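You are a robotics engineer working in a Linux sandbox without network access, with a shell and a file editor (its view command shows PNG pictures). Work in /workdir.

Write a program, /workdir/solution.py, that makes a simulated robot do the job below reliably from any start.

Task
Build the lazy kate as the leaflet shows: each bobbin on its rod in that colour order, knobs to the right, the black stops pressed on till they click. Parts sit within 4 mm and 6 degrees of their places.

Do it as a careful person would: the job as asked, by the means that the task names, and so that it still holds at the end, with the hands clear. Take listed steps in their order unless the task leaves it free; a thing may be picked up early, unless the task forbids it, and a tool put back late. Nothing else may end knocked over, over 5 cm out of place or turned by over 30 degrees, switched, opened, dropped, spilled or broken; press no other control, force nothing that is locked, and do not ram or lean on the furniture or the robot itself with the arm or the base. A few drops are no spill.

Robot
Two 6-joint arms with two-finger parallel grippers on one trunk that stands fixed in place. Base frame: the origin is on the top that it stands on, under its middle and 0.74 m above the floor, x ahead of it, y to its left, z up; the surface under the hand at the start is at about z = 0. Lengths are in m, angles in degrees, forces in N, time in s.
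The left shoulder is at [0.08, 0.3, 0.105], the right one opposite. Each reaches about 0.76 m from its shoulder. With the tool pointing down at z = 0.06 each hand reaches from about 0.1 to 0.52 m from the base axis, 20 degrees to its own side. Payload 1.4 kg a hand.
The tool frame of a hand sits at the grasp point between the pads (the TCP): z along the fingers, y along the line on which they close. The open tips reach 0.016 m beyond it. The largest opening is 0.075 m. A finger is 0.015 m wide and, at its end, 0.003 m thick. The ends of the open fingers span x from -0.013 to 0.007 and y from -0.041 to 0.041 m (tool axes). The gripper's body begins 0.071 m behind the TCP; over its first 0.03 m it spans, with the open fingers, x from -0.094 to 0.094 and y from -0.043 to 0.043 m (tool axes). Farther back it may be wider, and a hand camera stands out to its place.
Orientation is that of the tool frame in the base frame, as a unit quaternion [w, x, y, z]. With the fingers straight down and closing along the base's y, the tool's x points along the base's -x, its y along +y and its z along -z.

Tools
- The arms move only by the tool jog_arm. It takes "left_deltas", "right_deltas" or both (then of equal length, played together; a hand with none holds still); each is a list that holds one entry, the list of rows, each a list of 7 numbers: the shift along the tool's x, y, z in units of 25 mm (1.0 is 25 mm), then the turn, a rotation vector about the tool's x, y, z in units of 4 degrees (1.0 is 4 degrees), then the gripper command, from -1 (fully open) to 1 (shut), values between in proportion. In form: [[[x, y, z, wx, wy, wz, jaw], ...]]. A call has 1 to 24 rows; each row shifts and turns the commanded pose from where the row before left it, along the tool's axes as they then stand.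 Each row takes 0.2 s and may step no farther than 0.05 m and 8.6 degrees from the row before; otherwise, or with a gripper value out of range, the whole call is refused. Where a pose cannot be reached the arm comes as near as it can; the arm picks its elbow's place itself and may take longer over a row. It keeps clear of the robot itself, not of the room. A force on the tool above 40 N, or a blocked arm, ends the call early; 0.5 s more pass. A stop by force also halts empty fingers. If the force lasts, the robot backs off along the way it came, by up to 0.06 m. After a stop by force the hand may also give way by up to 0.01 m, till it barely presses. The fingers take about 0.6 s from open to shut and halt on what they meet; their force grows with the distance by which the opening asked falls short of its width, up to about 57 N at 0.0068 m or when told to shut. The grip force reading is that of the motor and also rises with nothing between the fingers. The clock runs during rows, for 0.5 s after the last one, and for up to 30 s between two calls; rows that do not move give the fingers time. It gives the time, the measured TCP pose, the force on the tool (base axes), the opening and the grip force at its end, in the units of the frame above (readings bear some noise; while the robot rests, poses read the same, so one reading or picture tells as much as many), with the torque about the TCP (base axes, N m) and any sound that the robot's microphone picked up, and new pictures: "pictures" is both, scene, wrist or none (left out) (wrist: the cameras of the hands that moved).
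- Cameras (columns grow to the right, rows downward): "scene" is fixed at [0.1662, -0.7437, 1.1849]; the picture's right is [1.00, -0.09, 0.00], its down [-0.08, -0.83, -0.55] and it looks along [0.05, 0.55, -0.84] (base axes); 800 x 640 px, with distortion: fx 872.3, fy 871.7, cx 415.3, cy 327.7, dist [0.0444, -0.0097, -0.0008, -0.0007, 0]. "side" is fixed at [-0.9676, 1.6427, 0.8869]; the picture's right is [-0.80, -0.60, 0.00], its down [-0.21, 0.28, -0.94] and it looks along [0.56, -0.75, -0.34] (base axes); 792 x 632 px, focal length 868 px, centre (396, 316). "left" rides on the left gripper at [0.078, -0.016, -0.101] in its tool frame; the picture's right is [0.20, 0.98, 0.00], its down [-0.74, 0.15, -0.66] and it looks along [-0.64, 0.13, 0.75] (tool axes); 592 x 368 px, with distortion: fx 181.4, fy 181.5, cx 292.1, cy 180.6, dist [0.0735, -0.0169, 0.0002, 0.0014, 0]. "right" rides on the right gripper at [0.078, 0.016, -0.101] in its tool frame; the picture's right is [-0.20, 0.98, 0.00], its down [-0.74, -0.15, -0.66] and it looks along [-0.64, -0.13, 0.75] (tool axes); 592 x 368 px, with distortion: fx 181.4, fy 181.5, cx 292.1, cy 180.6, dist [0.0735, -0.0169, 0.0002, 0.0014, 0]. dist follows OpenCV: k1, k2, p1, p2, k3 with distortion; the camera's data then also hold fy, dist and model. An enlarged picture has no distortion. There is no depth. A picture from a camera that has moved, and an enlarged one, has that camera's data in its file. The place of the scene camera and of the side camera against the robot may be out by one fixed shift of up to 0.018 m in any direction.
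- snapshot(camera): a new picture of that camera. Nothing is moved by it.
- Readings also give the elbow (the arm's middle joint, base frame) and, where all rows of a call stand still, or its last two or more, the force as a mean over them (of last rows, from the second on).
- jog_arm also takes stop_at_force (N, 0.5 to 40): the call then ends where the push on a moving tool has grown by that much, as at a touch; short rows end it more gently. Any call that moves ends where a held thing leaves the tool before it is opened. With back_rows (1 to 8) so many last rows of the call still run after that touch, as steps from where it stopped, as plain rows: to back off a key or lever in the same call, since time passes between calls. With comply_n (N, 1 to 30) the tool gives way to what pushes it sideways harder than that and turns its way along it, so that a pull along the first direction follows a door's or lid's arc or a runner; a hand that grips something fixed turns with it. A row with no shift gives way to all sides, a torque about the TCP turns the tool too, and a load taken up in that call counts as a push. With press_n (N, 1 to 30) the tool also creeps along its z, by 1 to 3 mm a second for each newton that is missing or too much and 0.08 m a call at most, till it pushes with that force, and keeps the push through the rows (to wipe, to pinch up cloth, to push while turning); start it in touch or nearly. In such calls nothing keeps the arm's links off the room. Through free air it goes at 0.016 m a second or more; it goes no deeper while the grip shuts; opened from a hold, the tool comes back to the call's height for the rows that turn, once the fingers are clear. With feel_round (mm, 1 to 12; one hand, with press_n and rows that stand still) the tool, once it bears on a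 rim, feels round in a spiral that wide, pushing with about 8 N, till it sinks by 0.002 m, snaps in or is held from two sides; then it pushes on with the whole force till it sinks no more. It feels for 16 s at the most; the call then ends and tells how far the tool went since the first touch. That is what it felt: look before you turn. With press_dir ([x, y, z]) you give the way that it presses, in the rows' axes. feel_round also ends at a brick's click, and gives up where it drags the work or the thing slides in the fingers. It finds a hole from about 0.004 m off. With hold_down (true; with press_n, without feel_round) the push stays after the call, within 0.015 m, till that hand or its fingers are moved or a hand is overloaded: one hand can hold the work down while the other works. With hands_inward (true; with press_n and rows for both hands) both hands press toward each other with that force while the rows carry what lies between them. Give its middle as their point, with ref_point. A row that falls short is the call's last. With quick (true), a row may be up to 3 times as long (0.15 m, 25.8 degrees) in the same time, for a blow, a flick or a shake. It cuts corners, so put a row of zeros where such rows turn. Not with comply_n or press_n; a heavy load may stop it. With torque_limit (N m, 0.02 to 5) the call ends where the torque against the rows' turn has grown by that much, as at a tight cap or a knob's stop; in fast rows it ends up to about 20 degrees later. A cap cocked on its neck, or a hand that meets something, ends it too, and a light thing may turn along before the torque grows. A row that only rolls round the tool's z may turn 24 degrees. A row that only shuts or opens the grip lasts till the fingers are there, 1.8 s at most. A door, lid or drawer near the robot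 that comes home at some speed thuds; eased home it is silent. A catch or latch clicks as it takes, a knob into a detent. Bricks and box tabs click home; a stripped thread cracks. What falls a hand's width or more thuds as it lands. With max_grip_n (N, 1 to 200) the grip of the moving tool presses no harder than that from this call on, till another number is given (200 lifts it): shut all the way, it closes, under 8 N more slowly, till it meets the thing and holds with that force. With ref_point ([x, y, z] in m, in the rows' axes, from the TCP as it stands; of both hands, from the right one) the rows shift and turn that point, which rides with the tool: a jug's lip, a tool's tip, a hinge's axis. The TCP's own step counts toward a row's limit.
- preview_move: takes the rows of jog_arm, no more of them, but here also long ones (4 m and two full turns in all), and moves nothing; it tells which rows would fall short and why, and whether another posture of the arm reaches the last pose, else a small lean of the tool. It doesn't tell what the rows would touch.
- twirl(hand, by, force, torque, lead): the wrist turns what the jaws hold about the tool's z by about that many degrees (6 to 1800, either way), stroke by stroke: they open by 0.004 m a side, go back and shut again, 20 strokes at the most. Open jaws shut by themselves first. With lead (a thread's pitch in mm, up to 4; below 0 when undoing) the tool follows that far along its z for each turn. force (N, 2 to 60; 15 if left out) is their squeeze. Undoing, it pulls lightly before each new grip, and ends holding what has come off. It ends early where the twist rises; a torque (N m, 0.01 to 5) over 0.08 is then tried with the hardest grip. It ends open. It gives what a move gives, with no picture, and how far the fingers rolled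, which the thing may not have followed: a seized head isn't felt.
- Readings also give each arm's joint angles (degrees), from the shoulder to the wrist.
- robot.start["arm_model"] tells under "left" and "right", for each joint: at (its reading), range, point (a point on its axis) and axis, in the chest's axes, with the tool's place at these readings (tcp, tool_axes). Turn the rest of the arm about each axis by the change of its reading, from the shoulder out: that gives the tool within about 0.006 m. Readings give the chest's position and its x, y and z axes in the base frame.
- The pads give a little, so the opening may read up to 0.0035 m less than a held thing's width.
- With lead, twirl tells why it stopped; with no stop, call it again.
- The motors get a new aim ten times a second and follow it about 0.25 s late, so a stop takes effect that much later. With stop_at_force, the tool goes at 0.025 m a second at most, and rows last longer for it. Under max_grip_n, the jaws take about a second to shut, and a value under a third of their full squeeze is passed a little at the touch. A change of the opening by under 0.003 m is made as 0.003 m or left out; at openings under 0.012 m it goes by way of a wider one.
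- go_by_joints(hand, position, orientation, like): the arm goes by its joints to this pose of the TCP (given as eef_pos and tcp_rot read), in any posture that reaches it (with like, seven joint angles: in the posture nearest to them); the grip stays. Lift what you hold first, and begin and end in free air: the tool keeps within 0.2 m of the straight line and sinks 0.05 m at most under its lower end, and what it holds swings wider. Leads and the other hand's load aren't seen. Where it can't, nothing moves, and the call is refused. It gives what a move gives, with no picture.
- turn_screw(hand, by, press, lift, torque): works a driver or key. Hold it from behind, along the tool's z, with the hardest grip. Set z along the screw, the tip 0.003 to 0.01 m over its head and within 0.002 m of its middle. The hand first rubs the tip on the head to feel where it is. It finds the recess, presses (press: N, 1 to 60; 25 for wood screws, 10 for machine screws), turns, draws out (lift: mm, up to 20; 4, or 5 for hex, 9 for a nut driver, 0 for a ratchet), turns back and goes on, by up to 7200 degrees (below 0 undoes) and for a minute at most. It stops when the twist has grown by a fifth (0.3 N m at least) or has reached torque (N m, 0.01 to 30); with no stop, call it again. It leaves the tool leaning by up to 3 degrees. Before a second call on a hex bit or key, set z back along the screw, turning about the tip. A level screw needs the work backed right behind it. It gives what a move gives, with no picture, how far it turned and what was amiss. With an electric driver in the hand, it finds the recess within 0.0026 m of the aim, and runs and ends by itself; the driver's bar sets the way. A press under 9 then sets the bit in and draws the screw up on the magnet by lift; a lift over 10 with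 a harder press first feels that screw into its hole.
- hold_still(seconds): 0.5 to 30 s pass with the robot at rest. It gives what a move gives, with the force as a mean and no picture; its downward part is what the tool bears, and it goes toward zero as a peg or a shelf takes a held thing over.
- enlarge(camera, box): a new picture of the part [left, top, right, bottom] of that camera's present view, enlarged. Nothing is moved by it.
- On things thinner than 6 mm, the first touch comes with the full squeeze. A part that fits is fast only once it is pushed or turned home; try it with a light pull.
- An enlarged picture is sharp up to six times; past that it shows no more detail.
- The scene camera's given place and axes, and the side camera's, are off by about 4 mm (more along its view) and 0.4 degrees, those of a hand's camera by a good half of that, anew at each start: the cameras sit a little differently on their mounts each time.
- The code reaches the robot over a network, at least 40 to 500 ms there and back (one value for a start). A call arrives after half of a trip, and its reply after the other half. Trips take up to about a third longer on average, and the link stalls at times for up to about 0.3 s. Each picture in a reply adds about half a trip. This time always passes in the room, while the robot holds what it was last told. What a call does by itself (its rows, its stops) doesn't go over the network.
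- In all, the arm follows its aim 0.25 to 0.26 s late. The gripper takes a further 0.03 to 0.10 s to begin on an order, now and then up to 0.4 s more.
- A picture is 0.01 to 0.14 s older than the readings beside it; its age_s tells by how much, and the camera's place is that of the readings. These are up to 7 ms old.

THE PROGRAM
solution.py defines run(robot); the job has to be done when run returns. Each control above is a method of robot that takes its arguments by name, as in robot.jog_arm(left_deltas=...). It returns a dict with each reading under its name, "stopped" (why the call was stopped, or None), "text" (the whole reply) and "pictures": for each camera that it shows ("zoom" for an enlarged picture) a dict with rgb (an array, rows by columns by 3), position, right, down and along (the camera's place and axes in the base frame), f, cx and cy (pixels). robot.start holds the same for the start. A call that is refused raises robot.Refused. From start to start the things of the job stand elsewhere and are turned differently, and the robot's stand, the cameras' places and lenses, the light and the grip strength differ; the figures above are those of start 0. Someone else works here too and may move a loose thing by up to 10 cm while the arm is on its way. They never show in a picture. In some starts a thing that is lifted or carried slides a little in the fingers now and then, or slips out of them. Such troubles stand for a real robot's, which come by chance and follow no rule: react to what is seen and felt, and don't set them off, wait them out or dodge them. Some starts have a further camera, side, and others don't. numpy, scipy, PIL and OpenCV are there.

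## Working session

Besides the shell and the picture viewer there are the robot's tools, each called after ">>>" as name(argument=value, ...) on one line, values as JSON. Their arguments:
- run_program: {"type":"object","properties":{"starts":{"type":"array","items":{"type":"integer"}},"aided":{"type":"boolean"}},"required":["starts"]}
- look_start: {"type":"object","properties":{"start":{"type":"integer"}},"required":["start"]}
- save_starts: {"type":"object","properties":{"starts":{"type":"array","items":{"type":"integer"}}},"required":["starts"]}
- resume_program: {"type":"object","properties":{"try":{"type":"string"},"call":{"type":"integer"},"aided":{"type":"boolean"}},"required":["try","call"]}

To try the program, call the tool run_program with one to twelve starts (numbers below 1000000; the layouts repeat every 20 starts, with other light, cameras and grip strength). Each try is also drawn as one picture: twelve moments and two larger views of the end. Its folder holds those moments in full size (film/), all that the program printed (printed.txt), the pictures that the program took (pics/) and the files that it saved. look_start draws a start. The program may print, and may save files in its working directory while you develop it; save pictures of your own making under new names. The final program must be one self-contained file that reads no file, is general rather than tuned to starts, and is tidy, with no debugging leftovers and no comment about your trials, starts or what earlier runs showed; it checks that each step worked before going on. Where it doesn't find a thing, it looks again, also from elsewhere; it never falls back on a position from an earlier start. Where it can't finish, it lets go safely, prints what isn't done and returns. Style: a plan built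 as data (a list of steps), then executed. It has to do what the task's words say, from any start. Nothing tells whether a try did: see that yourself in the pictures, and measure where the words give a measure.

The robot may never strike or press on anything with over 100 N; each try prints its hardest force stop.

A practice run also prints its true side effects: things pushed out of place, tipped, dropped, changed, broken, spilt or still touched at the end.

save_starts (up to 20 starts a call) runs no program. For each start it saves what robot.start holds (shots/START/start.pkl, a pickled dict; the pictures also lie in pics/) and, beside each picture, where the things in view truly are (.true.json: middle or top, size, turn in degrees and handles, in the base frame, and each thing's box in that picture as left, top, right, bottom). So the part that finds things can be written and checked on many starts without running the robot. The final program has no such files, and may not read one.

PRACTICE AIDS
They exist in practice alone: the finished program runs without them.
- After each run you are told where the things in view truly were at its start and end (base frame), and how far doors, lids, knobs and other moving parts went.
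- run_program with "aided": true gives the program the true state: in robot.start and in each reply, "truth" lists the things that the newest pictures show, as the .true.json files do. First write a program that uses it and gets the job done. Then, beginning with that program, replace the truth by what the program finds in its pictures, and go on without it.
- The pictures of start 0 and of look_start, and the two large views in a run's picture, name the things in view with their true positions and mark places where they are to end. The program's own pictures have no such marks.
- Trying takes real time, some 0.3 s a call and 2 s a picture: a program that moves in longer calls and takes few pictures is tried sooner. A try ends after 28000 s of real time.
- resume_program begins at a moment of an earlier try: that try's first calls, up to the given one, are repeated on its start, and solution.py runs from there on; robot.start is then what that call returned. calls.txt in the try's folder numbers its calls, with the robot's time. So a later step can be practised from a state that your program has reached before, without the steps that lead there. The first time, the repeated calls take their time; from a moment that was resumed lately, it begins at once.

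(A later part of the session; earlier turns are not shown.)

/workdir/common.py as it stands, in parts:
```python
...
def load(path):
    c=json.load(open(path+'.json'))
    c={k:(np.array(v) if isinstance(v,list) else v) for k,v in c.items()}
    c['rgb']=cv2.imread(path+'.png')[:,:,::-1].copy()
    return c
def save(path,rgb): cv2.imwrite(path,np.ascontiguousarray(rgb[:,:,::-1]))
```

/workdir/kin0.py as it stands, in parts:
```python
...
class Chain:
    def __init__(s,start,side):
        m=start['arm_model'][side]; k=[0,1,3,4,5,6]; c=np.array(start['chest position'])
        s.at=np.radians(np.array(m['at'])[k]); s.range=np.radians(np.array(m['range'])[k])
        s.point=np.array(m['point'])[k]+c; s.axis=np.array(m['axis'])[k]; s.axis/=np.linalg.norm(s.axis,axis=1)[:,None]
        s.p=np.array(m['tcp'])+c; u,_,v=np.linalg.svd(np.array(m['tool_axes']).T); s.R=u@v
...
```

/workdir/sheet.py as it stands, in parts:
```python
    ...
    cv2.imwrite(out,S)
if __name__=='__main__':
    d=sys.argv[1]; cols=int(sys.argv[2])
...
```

View /workdir/view/s.png

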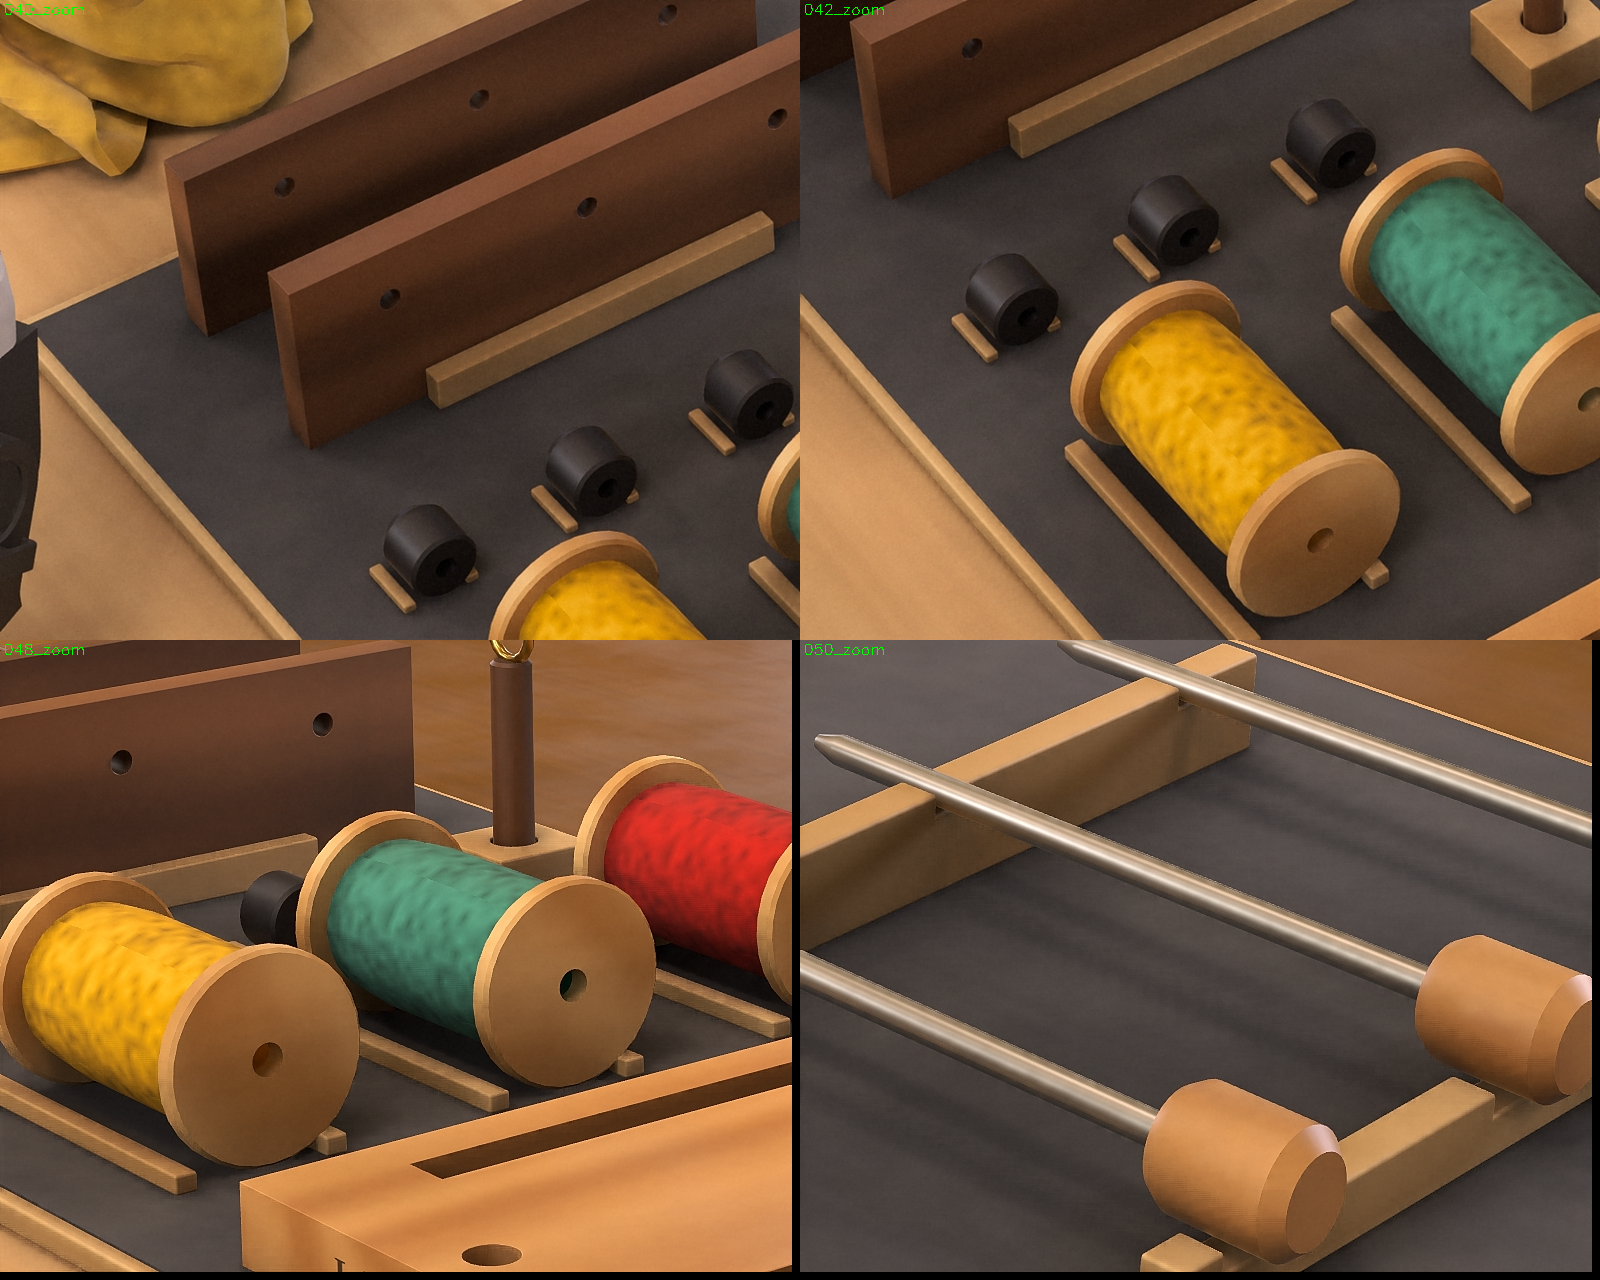

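```bash
mkdir -p /workdir/src; cd /workdir; cat > src/a_geometry.py <<'EOF'
import cv2
import numpy as np
from scipy.ndimage import gaussian_filter1d
from scipy.spatial import ConvexHull
from scipy.spatial.transform import Rotation

MM = 0.001
DEG = np.pi / 180
X, Y, Z = np.eye(3)


# ---------------------------------------------------------------- rigid motions

def rot(vector):
    return Rotation.from_rotvec(vector).as_matrix()


def rotvec(matrix):
    return Rotation.from_matrix(matrix[:3, :3]).as_rotvec()


def pose(position=(0, 0, 0), rotation=None):
    T = np.eye(4)
    T[:3, 3] = position
    if rotation is not None:
        T[:3, :3] = rotation
    return T


def shift(x=0.0, y=0.0, z=0.0):
    """A translation given in millimetres."""
    return pose(np.array([x, y, z]) * MM)


def turn(axis, degrees):
    return pose(rotation=rot(axis * degrees * DEG))


def inv(T):
    return pose(-T[:3, :3].T @ T[:3, 3], T[:3, :3].T)


def apply(T, points):
    return np.asarray(points) @ T[:3, :3].T + T[:3, 3]


def unit(v):
    return v / (np.linalg.norm(v, axis=-1, keepdims=True) + 1e-12)


def skew(v):
    return np.cross(np.eye(3), v)


def adjoint(T):
    """Carries a twist (shift, turn) from the frame T into the frame that T is given in."""
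    R = T[:3, :3]
    return np.block([[R, skew(T[:3, 3]) @ R], [np.zeros((3, 3)), R]])


def twist_pose(twist):
    return pose(twist[:3], rot(twist[3:]))


def pose_twist(T):
    return np.r_[T[:3, 3], rotvec(T)]


def spread(mm, degrees):
    """Standard deviations of a twist."""
    return np.r_[np.broadcast_to(mm, 3) * MM, np.broadcast_to(degrees, 3) * DEG]
EOF
cat > src/b_shapes.py <<'EOF'


# ---------------------------------------------------------------- shapes (sizes in millimetres)

COLOURS = {
    "mat": (75, 72, 75), "rail": (185, 140, 82), "base": (215, 148, 82), "board": (125, 74, 48),
    "flange": (205, 152, 92), "knob": (205, 135, 75), "steel": (175, 165, 150), "stop": (50, 47, 49),
    "post": (110, 62, 38), "finger": (70, 67, 65),
    "red": (195, 28, 22), "teal": (70, 145, 112), "yellow": (235, 168, 25),
}
UNKNOWN, SCREEN = "unknown", "screen"


def tone(rgb):
    """Log brightness and two log colour ratios: their steps don't depend on gain or colour cast."""
    log = np.log(np.asarray(rgb, np.float32) + 12)
    r, g, b = log[..., 0], log[..., 1], log[..., 2]
    return np.stack([(r + g + b) / 3, r - g, g - b], -1)


def circle(centre, axis, radius, count):
    a = np.roll(axis, 1)
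    angle = np.linspace(0, 2 * np.pi, count, endpoint=False)[:, None]
    radial = np.cos(angle) * a + np.sin(angle) * np.cross(axis, a)
    return centre + radius * radial, radial


class Shape:
    """Convex solids, which hide things and give colours, and the edges that show in a picture."""

    def __init__(self):
        self.solids, self.edges, self.tubes = [], [], []

    def solid(self, corners, material):
        corners = np.asarray(corners, float) * MM
        planes = np.unique(ConvexHull(corners).equations.round(6), axis=0)
        centre = (corners.min(0) + corners.max(0)) / 2
        self.solids.append((planes, centre, np.linalg.norm(corners - centre, axis=1).max(), material))
        return self

    def line(self, a, b, hollow=(0, 0, 0)):
        """A straight edge; `hollow` points to the side on which a recess lies."""
        a, b = np.asarray(a, float), np.asarray(b, float)
        length = np.linalg.norm(b - a)
        count = max(int(round(length)), 2)
        points = a + (np.arange(count)[:, None] + 0.5) / count * (b - a)
        self.edges.append(np.c_[points * MM, np.tile(np.r_[(b - a) / count * MM, hollow], (count, 1))])
        return self

    def ring(self, centre, axis, radius, hollow=False):
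        points, radial = circle(np.asarray(centre, float), axis, radius, 96)
        steps = np.cross(axis, radial) * radius * 2 * np.pi / 96
        self.edges.append(np.c_[points * MM, steps * MM, -radial * hollow])
        return self

    def box(self, centre, size, material, edges=True):
        signs = np.array([[x, y, z] for x in (-1, 1) for y in (-1, 1) for z in (-1, 1)])
        corners = np.asarray(centre) + signs * np.asarray(size) / 2
        for i in range(8):
            for bit in (1, 2, 4):
                if edges and not i & bit:
                    self.line(corners[i], corners[i | bit])
        return self.solid(corners, material)

    def lathe(self, axis, profile, material, rings=None):
        """A convex turned solid; the profile lists (place along the axis, radius)."""
        for i in range(len(profile)) if rings is None else rings:
            self.ring(axis * profile[i][0], axis, profile[i][1])
        self.tubes += [(axis, *np.array([*a, *b]) * MM) for a, b in zip(profile, profile[1:])]
        return self.solid(np.vstack([circle(axis * h, axis, r, 24)[0] for h, r in profile]), material)

    def outline(self, eye):
        """Rows of (point, step along the edge, side of a recess) for an eye in the shape's frame."""
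        rows = list(self.edges)
        for axis, h0, r0, h1, r1 in self.tubes:
            across = eye - axis * (eye @ axis)
            cos = (r0 + (r1 - r0) / (h1 - h0) * (eye @ axis - h0)) / (np.linalg.norm(across) + 1e-9)
            if abs(cos) < 0.99:
                count = max(int(round(2 * abs(h1 - h0) / MM)), 2)
                share = (np.arange(count)[:, None] + 0.5) / count
                for side in (-1, 1):
                    radial = cos * unit(across) + side * np.sqrt(1 - cos * cos) * np.cross(axis, unit(across))
                    a, b = axis * h0 + r0 * radial, axis * h1 + r1 * radial
                    rows.append(np.c_[a + share * (b - a), np.tile(np.r_[(b - a) / count, 0, 0, 0], (count, 1))])
        return np.vstack(rows) if rows else np.zeros((0, 9))

    def hits(self, eye, rays):
        """For each solid that some rays may meet: those rays, where they enter it and its core, and the face."""
        for planes, centre, radius, material in self.solids:
            along = rays @ (centre - eye)
            gap2 = np.sum((centre - eye) ** 2)
            near = np.flatnonzero((gap2 - along ** 2 < radius ** 2) & (along > -radius))
            if not len(near):
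                continue
            rate = rays[near] @ planes[:, :3].T
            rate[np.abs(rate) < 1e-9] = 1e-9
            height = planes[:, :3] @ eye + planes[:, 3]
            entries = []
            for skin in (0.3 * MM, 0.0):
                t = -(height + skin) / rate
                inward = np.where(rate < 0, t, -np.inf)
                first = inward.max(1)
                entries.append(np.where((first < np.where(rate > 0, t, np.inf).min(1)) & (first > 0), first, np.inf))
            yield near, entries[1], entries[0], planes[inward.argmax(1), :3], material
EOF
cat > src/d_vision.py <<'EOF'


# ---------------------------------------------------------------- what is where, and how surely

class Node:
    """A rigid thing or a camera, placed against its parent. Its unknowns are a twist in its own axes."""
    size = 6

    def __init__(self, name, local, shape=None, parent=None):
        self.name, self.local, self.shape, self.parent = name, local, shape, parent
        self.slot = slice(0, 0)

    @property
    def T(self):
        return self.local if self.parent is None else self.parent.T @ self.local

    def basis(self):
        return np.eye(6)[:, :self.size]

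    def nudge(self, step):
        self.local = self.local @ twist_pose(self.basis() @ step)

    def memento(self):
        return self.local

    def restore(self, memento):
        self.local = memento


class View:
    """A picture and the node of the camera that took it."""

    def __init__(self, picture, camera):
        self.camera, self.rgb = camera, picture["rgb"]
        self.focus = np.array([picture["f"], picture.get("fy", picture["f"])])
        self.centre = np.array([picture["cx"], picture["cy"]]) + PIXEL_ORIGIN
        self.dist = picture.get("dist")
        self.extent = np.array(self.rgb.shape[1::-1])
        self.smooth = cv2.GaussianBlur(self.rgb.astype(np.float32), (0, 0), 0.6)

    def pixels(self, points):
        """Pixels of points that are given in the camera's frame."""
        p = points[..., :2] / np.maximum(points[..., 2:], 1e-3)
        if self.dist is not None:
            k1, k2, p1, p2, _ = self.dist
            x, y = p[..., 0], p[..., 1]
            r2 = np.minimum(x * x + y * y, 3.5)
            gain = 1 + k1 * r2 + k2 * r2 * r2
            p = np.stack([x * gain + 2 * p1 * x * y + p2 * (r2 + 2 * x * x),
                          y * gain + 2 * p2 * x * y + p1 * (r2 + 2 * y * y)], -1)
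        return p * self.focus + self.centre

    def inside(self, uv, margin):
        return np.all((uv > margin) & (uv < self.extent - 1 - margin), -1)

    def colours(self, uv, image=None):
        uv = uv.astype(np.float32)
        return cv2.remap(self.smooth if image is None else image, uv[..., 0], uv[..., 1], cv2.INTER_LINEAR,
                         borderMode=cv2.BORDER_REPLICATE)


PIXEL_ORIGIN = 0.0


def camera_pose(picture):
    u, _, v = np.linalg.svd(np.array([picture["right"], picture["down"], picture["along"]]).T)
    return pose(picture["position"], u @ v)


def edge_odds(step, expected, known):
    """Log odds that a step of tone is the expected edge rather than a plain face or another edge."""
    def density(centre, width):
        return np.exp(-0.5 * np.sum(((step - centre) / width) ** 2, -1)) / np.prod(width, -1)

    chroma = np.linalg.norm(expected[..., 1:], axis=-1, keepdims=True)
    width = np.concatenate([0.35 + 0.2 * np.abs(expected[..., :1]) + 0.1 * chroma,
                            0.07 + 0.15 * chroma + 0.15 * np.abs(expected[..., 1:])], -1)
    any_edge = density(0, np.array([0.7, 0.3, 0.3]))
    plain = density(0, np.array([0.06, 0.035, 0.035]))
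    this_edge = np.where(known, density(0.85 * expected, width), any_edge)
    return np.clip(np.log((0.9 * this_edge + 0.1 * any_edge + 1e-9) / (0.3 * plain + 0.7 * any_edge + 1e-9)) + 1, -2, 4)


class Marks:
    """Points on the edges that a view should show, with the step of tone to expect across each."""

    def __init__(self, world, view, things, spacing, reach):
        self.view, self.things = view, things
        camera = view.camera.T
        rows = []
        for index, thing in enumerate(things):
            T = inv(camera) @ thing.T
            outline = thing.shape.outline(inv(T)[:3, 3])
            points = apply(T, outline[:, :3])
            uv = view.pixels(points)
            seen = (points[:, 2] > 0.015) & view.inside(uv, 3)
            outline, points, uv = outline[seen], points[seen], uv[seen]
            along = view.pixels(points + outline[:, 3:6] @ T[:3, :3].T) - uv
            hollow = view.pixels(points + 0.1 * MM * outline[:, 6:] @ T[:3, :3].T) - uv
            travelled = np.cumsum(np.linalg.norm(along, axis=1)) // spacing
            pick = np.flatnonzero(np.diff(travelled, prepend=0))
            normal = unit(along)[:, ::-1] * [1, -1]
            rows.append(np.c_[np.full(len(uv), index), outline[:, :3], points, uv, normal,
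                              np.sign(np.sum(hollow * normal, 1))][pick])
        rows = np.vstack(rows)
        points, normal = rows[:, 4:7], rows[:, 9:11]
        aside = np.c_[normal, np.zeros(len(rows))] * points[:, 2:] * reach / view.focus[0]
        rays = unit(np.vstack([points, points + aside, points - aside])) @ camera[:3, :3].T
        core, look, owner, screened = (a.reshape(3, len(rows), *a.shape[1:]) for a in world.cast(camera[:3, 3], rays))
        own = np.array([world.nodes.index(t) for t in things])[rows[:, 0].astype(int)]
        for side, sign in ((1, 1), (2, -1)):
            look[side, (rows[:, 11] == sign) & (owner[side] == own), 0] -= 0.75
        distance = np.linalg.norm(points, axis=1)
        keep = (core[0] > distance - 0.1 * MM) & np.all(screened > distance, 0)
        expected = (look[1] - look[2])[keep]
        self.known = ~np.isnan(expected[:, 0])
        self.expected = np.nan_to_num(expected)
        self.owner, self.local = rows[keep, 0].astype(int), rows[keep, 1:4]
        self.normal = normal[keep]

    def __len__(self):
        return len(self.owner)

    def linearise(self, world):
        """The marks' pixels, and how they move with the world's unknowns."""
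        to_camera = inv(self.view.camera.T)
        own_motion = world.motion(self.view.camera)
        uv, jacobian = np.zeros((len(self), 2)), np.zeros((len(self), 2, world.count))
        for index, thing in enumerate(self.things):
            mine = self.owner == index
            points = apply(to_camera @ thing.T, self.local[mine])
            uv[mine] = self.view.pixels(points)
            by_shift = np.stack([self.view.pixels(points + 1e-5 * axis) - uv[mine] for axis in (X, Y, Z)], -1) / 1e-5
            by_twist = np.concatenate([by_shift, np.cross(points[:, None], by_shift)], -1)
            jacobian[mine] = by_twist @ (adjoint(to_camera) @ (world.motion(thing) - own_motion))
        return uv, jacobian

    def odds(self, uv, reach, image=None):
        """Edge odds with the marks at these pixels (marks by trials by 2)."""
        aside = reach * self.normal[:, None]
        step = tone(self.view.colours(uv + aside, image)) - tone(self.view.colours(uv - aside, image))
        return np.where(self.view.inside(uv, 1), edge_odds(step, self.expected[:, None], self.known[:, None, None][..., 0]), -0.5)

    def candidates(self, uv, span, count=4):
        """The clearest edges along each mark's normal: their offsets in pixels and their odds."""
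        offsets = np.arange(-span - 2.5, span + 2.6, 0.5)
        track = uv[:, None] + offsets[:, None] * self.normal[:, None]
        tangent = (self.normal[:, ::-1] * [-1, 1])[:, None]
        profile = sum(self.view.colours(track + k * tangent) for k in (-1.5, 0, 1.5)) / 3
        slope = np.linalg.norm(profile[:, 6:-2] - profile[:, 2:-6], axis=-1)
        tones = tone(profile)
        odds = edge_odds(tones[:, 8:] - tones[:, :-8], self.expected[:, None], self.known[:, None])[:, 1:-1]
        before, here, after = slope[:, :-2], slope[:, 1:-1], slope[:, 2:]
        odds[(here <= before) | (here < after) | (here < 4) | ~self.view.inside(track[:, 5:-5], 2)] = -np.inf
        best = np.argsort(-odds, 1)[:, :count]
        place = offsets[5:-5] + 0.25 * (before - after) / np.minimum(before - 2 * here + after, -1e-6)
        return np.take_along_axis(place, best, 1), np.take_along_axis(odds, best, 1)


class World:
    """All nodes with one joint covariance, corrected by fitting edges to pictures (an iterated Kalman filter)."""

    def __init__(self):
        self.nodes, self.count, self.cov = [], 0, np.zeros((0, 0))
        self.random = np.random.default_rng(0)

    def add(self, node, deviation=()):
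        node.slot = slice(self.count, self.count + node.size)
        self.nodes.append(node)
        self.count += node.size
        self.cov = np.pad(self.cov, (0, node.size))
        self.loosen(node, deviation)
        return node

    def loosen(self, node, deviation):
        self.cov[node.slot, node.slot] += np.diag(np.square(deviation))

    def motion(self, node):
        """The node's twist in the base frame per unit of each unknown."""
        result = np.zeros((6, self.count))
        while node is not None:
            result[:, node.slot] = adjoint(node.T) @ node.basis()
            node = node.parent
        return result

    def hand_over(self, node, parent):
        """Let the node ride with another parent from now on."""
        change = np.eye(self.count)
        change[node.slot] = adjoint(inv(node.T)) @ (self.motion(node) - self.motion(parent))
        node.local = node.T if parent is None else inv(parent.T) @ node.T
        node.parent = parent
        self.cov = change @ self.cov @ change.T

    def doubt(self, node, against, point=(0, 0, 0)):
        """Standard deviations (mm, degrees) of a point of the node against another node, in the latter's axes."""
        frame = pose(apply(node.T, np.asarray(point) * MM), against.T[:3, :3])
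        J = adjoint(inv(frame)) @ (self.motion(node) - self.motion(against))
        return np.sqrt(np.maximum(np.diag(J @ self.cov @ J.T), 0)) / spread(1, 1)

    def cast(self, eye, rays):
        """Per ray: distance to the first core, tone and node of the first face, distance to the first screen."""
        depth, core, screened = np.full((3, len(rays)), np.inf)
        look, owner = np.full((len(rays), 3), np.nan), np.full(len(rays), -1)
        for index, node in enumerate(self.nodes):
            if node.shape is None:
                continue
            T = node.T
            for near, entry, deep, face, material in node.shape.hits(apply(inv(T), eye), rays @ T[:3, :3]):
                if material == SCREEN:
                    screened[near] = np.minimum(screened[near], entry)
                    continue
                core[near] = np.minimum(core[near], deep)
                first = entry < depth[near]
                depth[near[first]], owner[near[first]] = entry[first], index
                shade = 0.4 * (face[first] @ T[2, :3] - 1)
                look[near[first]] = np.nan if material == UNKNOWN else tone(COLOURS[material]) + shade[:, None] * X
        return core, look, owner, screened

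    def memento(self):
        return [node.memento() for node in self.nodes], self.cov.copy()

    def restore(self, memento):
        for node, kept in zip(self.nodes, memento[0]):
            node.restore(kept)
        self.cov = memento[1].copy()

    def fit(self, views, things):
        """Correct all unknowns so that the edges of these things lie on those in the views."""
        values, vectors = np.linalg.eigh(self.cov)
        root = (vectors * np.sqrt(np.maximum(values, 0)))[:, values > 1e-13]
        start = self.memento()

        def move_to(state):
            self.restore(start)
            step = root @ state
            for node in self.nodes:
                if node.size:
                    node.nudge(step[node.slot])

        def sight(spacing, reach):
            marks = [m for m in (Marks(self, view, things, spacing, reach) for view in views) if len(m)]
            return [(m, uv, jacobian @ root) for m in marks for uv, jacobian in [m.linearise(self)]]

        state, covariance = np.zeros(root.shape[1]), np.eye(root.shape[1])
        sights = sight(7, 3)
        if not sights:
            return {}
        blur = np.percentile(np.concatenate([np.linalg.norm(J, axis=(1, 2)) for _, _, J in sights]), 80)
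        while blur > 2.5:
            reach = float(np.clip(blur / 2.5, 2.5, 9))
            state, covariance = self._gather(sight(max(9, 2 * reach), reach), state, covariance, reach)
            move_to(state)
            blur = 0 if reach < 4 else 1.2 * reach
        for widths in ((3, 2.2, 1.6, 1.2, 1), (1.4, 1, 0.8, 0.6, 0.6)):
            sights = sight(6, 2)
            if not sights:
                break
            state, covariance, support = self._settle(sights, state, widths)
            move_to(state)
        self.cov = root @ covariance @ root.T
        self.surprise = np.linalg.norm(state)
        self.sights = sights
        return support if sights else {}

    def _gather(self, sights, state, covariance, reach):
        """Random search, narrowing step by step, for the state with the best edge odds."""
        images = [cv2.GaussianBlur(m.view.smooth, (0, 0), reach / 2.5) for m, _, _ in sights]
        flat = np.vstack([J.reshape(-1, len(state)) for _, _, J in sights])
        root = np.linalg.cholesky(covariance)
        _, gains, directions = np.linalg.svd(flat @ root, full_matrices=False)
        axes = root @ directions[gains > 0.5 * np.sqrt(len(flat) / 2)].T if gains[0] > 0.5 * np.sqrt(len(flat) / 2) else root @ directions[:1].T
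        trials = self.random.normal(size=(900, axes.shape[1])) * 1.2
        trials[0] = 0
        for _ in range(7):
            score = -0.5 * np.sum((state + trials @ axes.T) ** 2, 1) * 4
            for (marks, uv, J), image in zip(sights, images):
                moved = uv[:, None] + np.einsum("nij,tj->nti", J @ axes, trials, optimize=True)
                score += np.maximum(marks.odds(moved, reach, image), -0.5).sum(0)
            elite = trials[np.argsort(-score)[:24]]
            parents = elite[self.random.integers(0, 24, (3, 300))]
            parents[0] = elite[(24 * self.random.random(300) ** 2).astype(int)]
            trials = np.vstack([elite, parents[0] + 0.4 * (parents[1] - parents[2])
                                + 0.02 * self.random.normal(size=parents[0].shape)])
        narrow = flat.T @ flat / (len(flat) * (reach / 4) ** 2)
        return state + axes @ elite[0], np.linalg.inv(np.eye(len(state)) + narrow)

    def _settle(self, sights, origin, widths):
        """Least squares on the nearest fitting edges, with a narrowing tolerance."""
        found = [m.candidates(uv, np.ceil(3 * widths[0])) for m, uv, _ in sights]
        offsets, odds = (np.vstack(a) for a in zip(*found))
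        J = np.vstack([np.einsum("ni,nij->nj", m.normal, jacobian) for m, _, jacobian in sights])
        owners = np.concatenate([m.owner for m, _, _ in sights])
        state = origin
        for width in widths:
            misses = offsets - (J @ (state - origin))[:, None]
            belief = np.exp(np.minimum(odds, 2.5) - 0.5 * (misses / width) ** 2)
            belief /= belief.sum(1, keepdims=True) + 1
            weight = belief.sum(1)
            goal = (belief * offsets).sum(1) / (weight + 1e-9) + J @ origin
            trust = weight / (EDGE_NOISE * width / widths[-1]) ** 2
            covariance = np.linalg.inv(np.eye(len(state)) + J.T @ (J * trust[:, None]))
            state = covariance @ (J.T @ (trust * goal))
        self.residuals = goal - J @ state, weight
        things = sights[0][0].things
        return state, covariance, {thing: (float(np.sum(weight[owners == i] > 0.4)), int(np.sum(owners == i)))
                                   for i, thing in enumerate(things)}


EDGE_NOISE = 1.2
EOF
cat > dev.py <<'EOF'
import glob,pickle,json,time,sys
def source(names): return ''.join(open(glob.glob(f'/workdir/src/{n}_*.py')[0]).read() for n in names)
def draw(g,world,view,things,scale=1,spacing=4):
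    import cv2,numpy as np
    m=g['Marks'](world,view,things,spacing,2); im=cv2.resize(view.rgb,None,fx=scale,fy=scale,interpolation=cv2.INTER_CUBIC).copy()
    if len(m):
        uv,_=m.linearise(world); off,odds=m.candidates(uv,3); ok=((np.abs(off)<1)&(odds>0)).any(1)
        for p,o in zip(uv,ok):
            q=np.round((p+0.5)*scale-0.5).astype(int); im[q[1],q[0]]=(0,255,0) if o else (255,0,255)
            if scale>1: im[q[1]:q[1]+2,q[0]:q[0]+2]=im[q[1],q[0]]
    return im
def tile(ims,cols,out='/workdir/view/s.png'):
    import cv2,numpy as np
    H=max(a.shape[0] for a in ims);W=max(a.shape[1] for a in ims)
    S=np.zeros((H*((len(ims)+cols-1)//cols),W*cols,3),np.uint8)
    for i,a in enumerate(ims): S[i//cols*H:i//cols*H+a.shape[0],i%cols*W:i%cols*W+a.shape[1]]=a
    cv2.imwrite(out,S[:,:,::-1])
EOF
cat > cal1.py <<'EOF'
from dev import *; from common import load,save
exec(source('abd'))
def world_for(b):
    w=World(); P=lambda x,y,z: pose(b+np.array([x,y,z])*MM)
    N=lambda n,T,s: w.add(Node(n,T,s),spread(0,0))
    th=[N('kit',P(2,0,8),Shape().box((0,0,-2),(280,850,4),'mat',False)),
        N('base',P(0,0,18),Shape().box((0,0,0),(248,144,20),'base'))]
    for y in (335,395): th.append(N('board',P(2,y,39),Shape().box((0,0,0),(200,12,62),'board')))
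    for x,c in ((-84,'yellow'),(6,'teal'),(96,'red')):
        th.append(N(c,P(x,165,35),Shape().lathe(Y,[(-42.5,27),(-38,27)],'flange').lathe(Y,[(38,27),(42.5,27)],'flange').lathe(Y,[(-38,21),(38,21)],c,())))
    for x in (-73,2,77): th.append(N('rod',P(x,-313,27),Shape().lathe(Y,[(-76.5,11),(-54.5,11)],'knob',()).lathe(Y,[(-54.5,3),(70,3)],'steel',())))
    return w,th[1:]
if __name__=='__main__':
  ims=[]
  for run,b in (('004_start4',[0.315,0.005,0]),):
    b=np.array(b); w,th=world_for(b)
    pic=load(f'runs/{run}/pics/038_scene'); cam=w.add(Node('cam',camera_pose(pic)),spread(8,0.5))
    views=[View(load(f'runs/{run}/pics/{i:03d}_zoom'),cam) for i in range(39,47)]
    t=time.time(); print(w.fit([View(pic,cam)],th).values(),time.time()-t,pose_twist(inv(camera_pose(pic))@cam.T)/spread(1,1))
    w.loosen(cam,spread(1,0.1))
    t=time.time(); print(w.fit(views,th).values(),time.time()-t,pose_twist(inv(camera_pose(pic))@cam.T)/spread(1,1))
    # rectified mosaics
    def ortho(origin,ex,ey,nx,ny,res):
        gx,gy=np.meshgrid(np.arange(nx)*res,np.arange(ny)*res); Pw=b+(np.array(origin)+gx[...,None]*ex+gy[...,None]*ey)*MM
        out=np.zeros((ny,nx,3),np.uint8)
        for v in [View(pic,cam)]+views:
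            uv=v.pixels(apply(inv(cam.T),Pw)); ok=v.inside(uv,1); out[ok]=np.clip(v.colours(uv),0,255)[ok]
        return out
    def grid(im,origin,ex,ey,res,stp=20):
        for k,(e,n) in enumerate(((ex,im.shape[1]),(ey,im.shape[0]))):
            o=np.dot(origin,np.abs(e)); s=e.sum()
            for val in range(-600,600,stp):
                p=int(round((val-o)*s/res))
                if 0<=p<n:
                    if k==0: im[::6,p]=(0,255,255); cv2.putText(im,str(val),(p+1,10),0,0.35,(0,255,0),1)
                    else: im[p,::6]=(0,255,255); cv2.putText(im,str(val),(0,p-1),0,0.35,(0,255,0),1)
        return im
    o=(160,440,12); a=grid(ortho(o,-Y,-X,1760,640,0.5),o,-Y,-X,0.5)
    o=(135,80,28); c=grid(ortho(o,-X,-Y,900,540,0.3),o,-X,-Y,0.3,10)
    o=(-110,329,80); d=grid(ortho(o,X,-Z,860,320,0.25),o,X,-Z,0.25,10)
    S=np.zeros((1180,1760,3),np.uint8); S[:640]=a; S[640:,:900]=c; S[640:960,900:]=d
    save('view/s.png',S)
EOF
python3 cal1.py
```

```text
dict_values([(113.0, 115), (55.0, 67), (48.0, 51), (44.0, 52), (38.0, 47), (37.0, 47), (28.0, 35), (26.0, 34), (25.0, 33)]) 0.5048909187316895 [ 4.38443934  3.07667435 -6.45630319 -0.2112165  -0.42962251 -0.0730373 ]
dict_values([(737.0, 740), (857.0, 1094), (422.0, 426), (182.0, 547), (221.0, 655), (117.0, 361), (169.0, 275), (254.0, 392), (163.0, 221)]) 4.0627641677856445 [ 5.44787424  4.73281511 -5.70332176 -0.12261351 -0.49228891 -0.0924399 ]
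```

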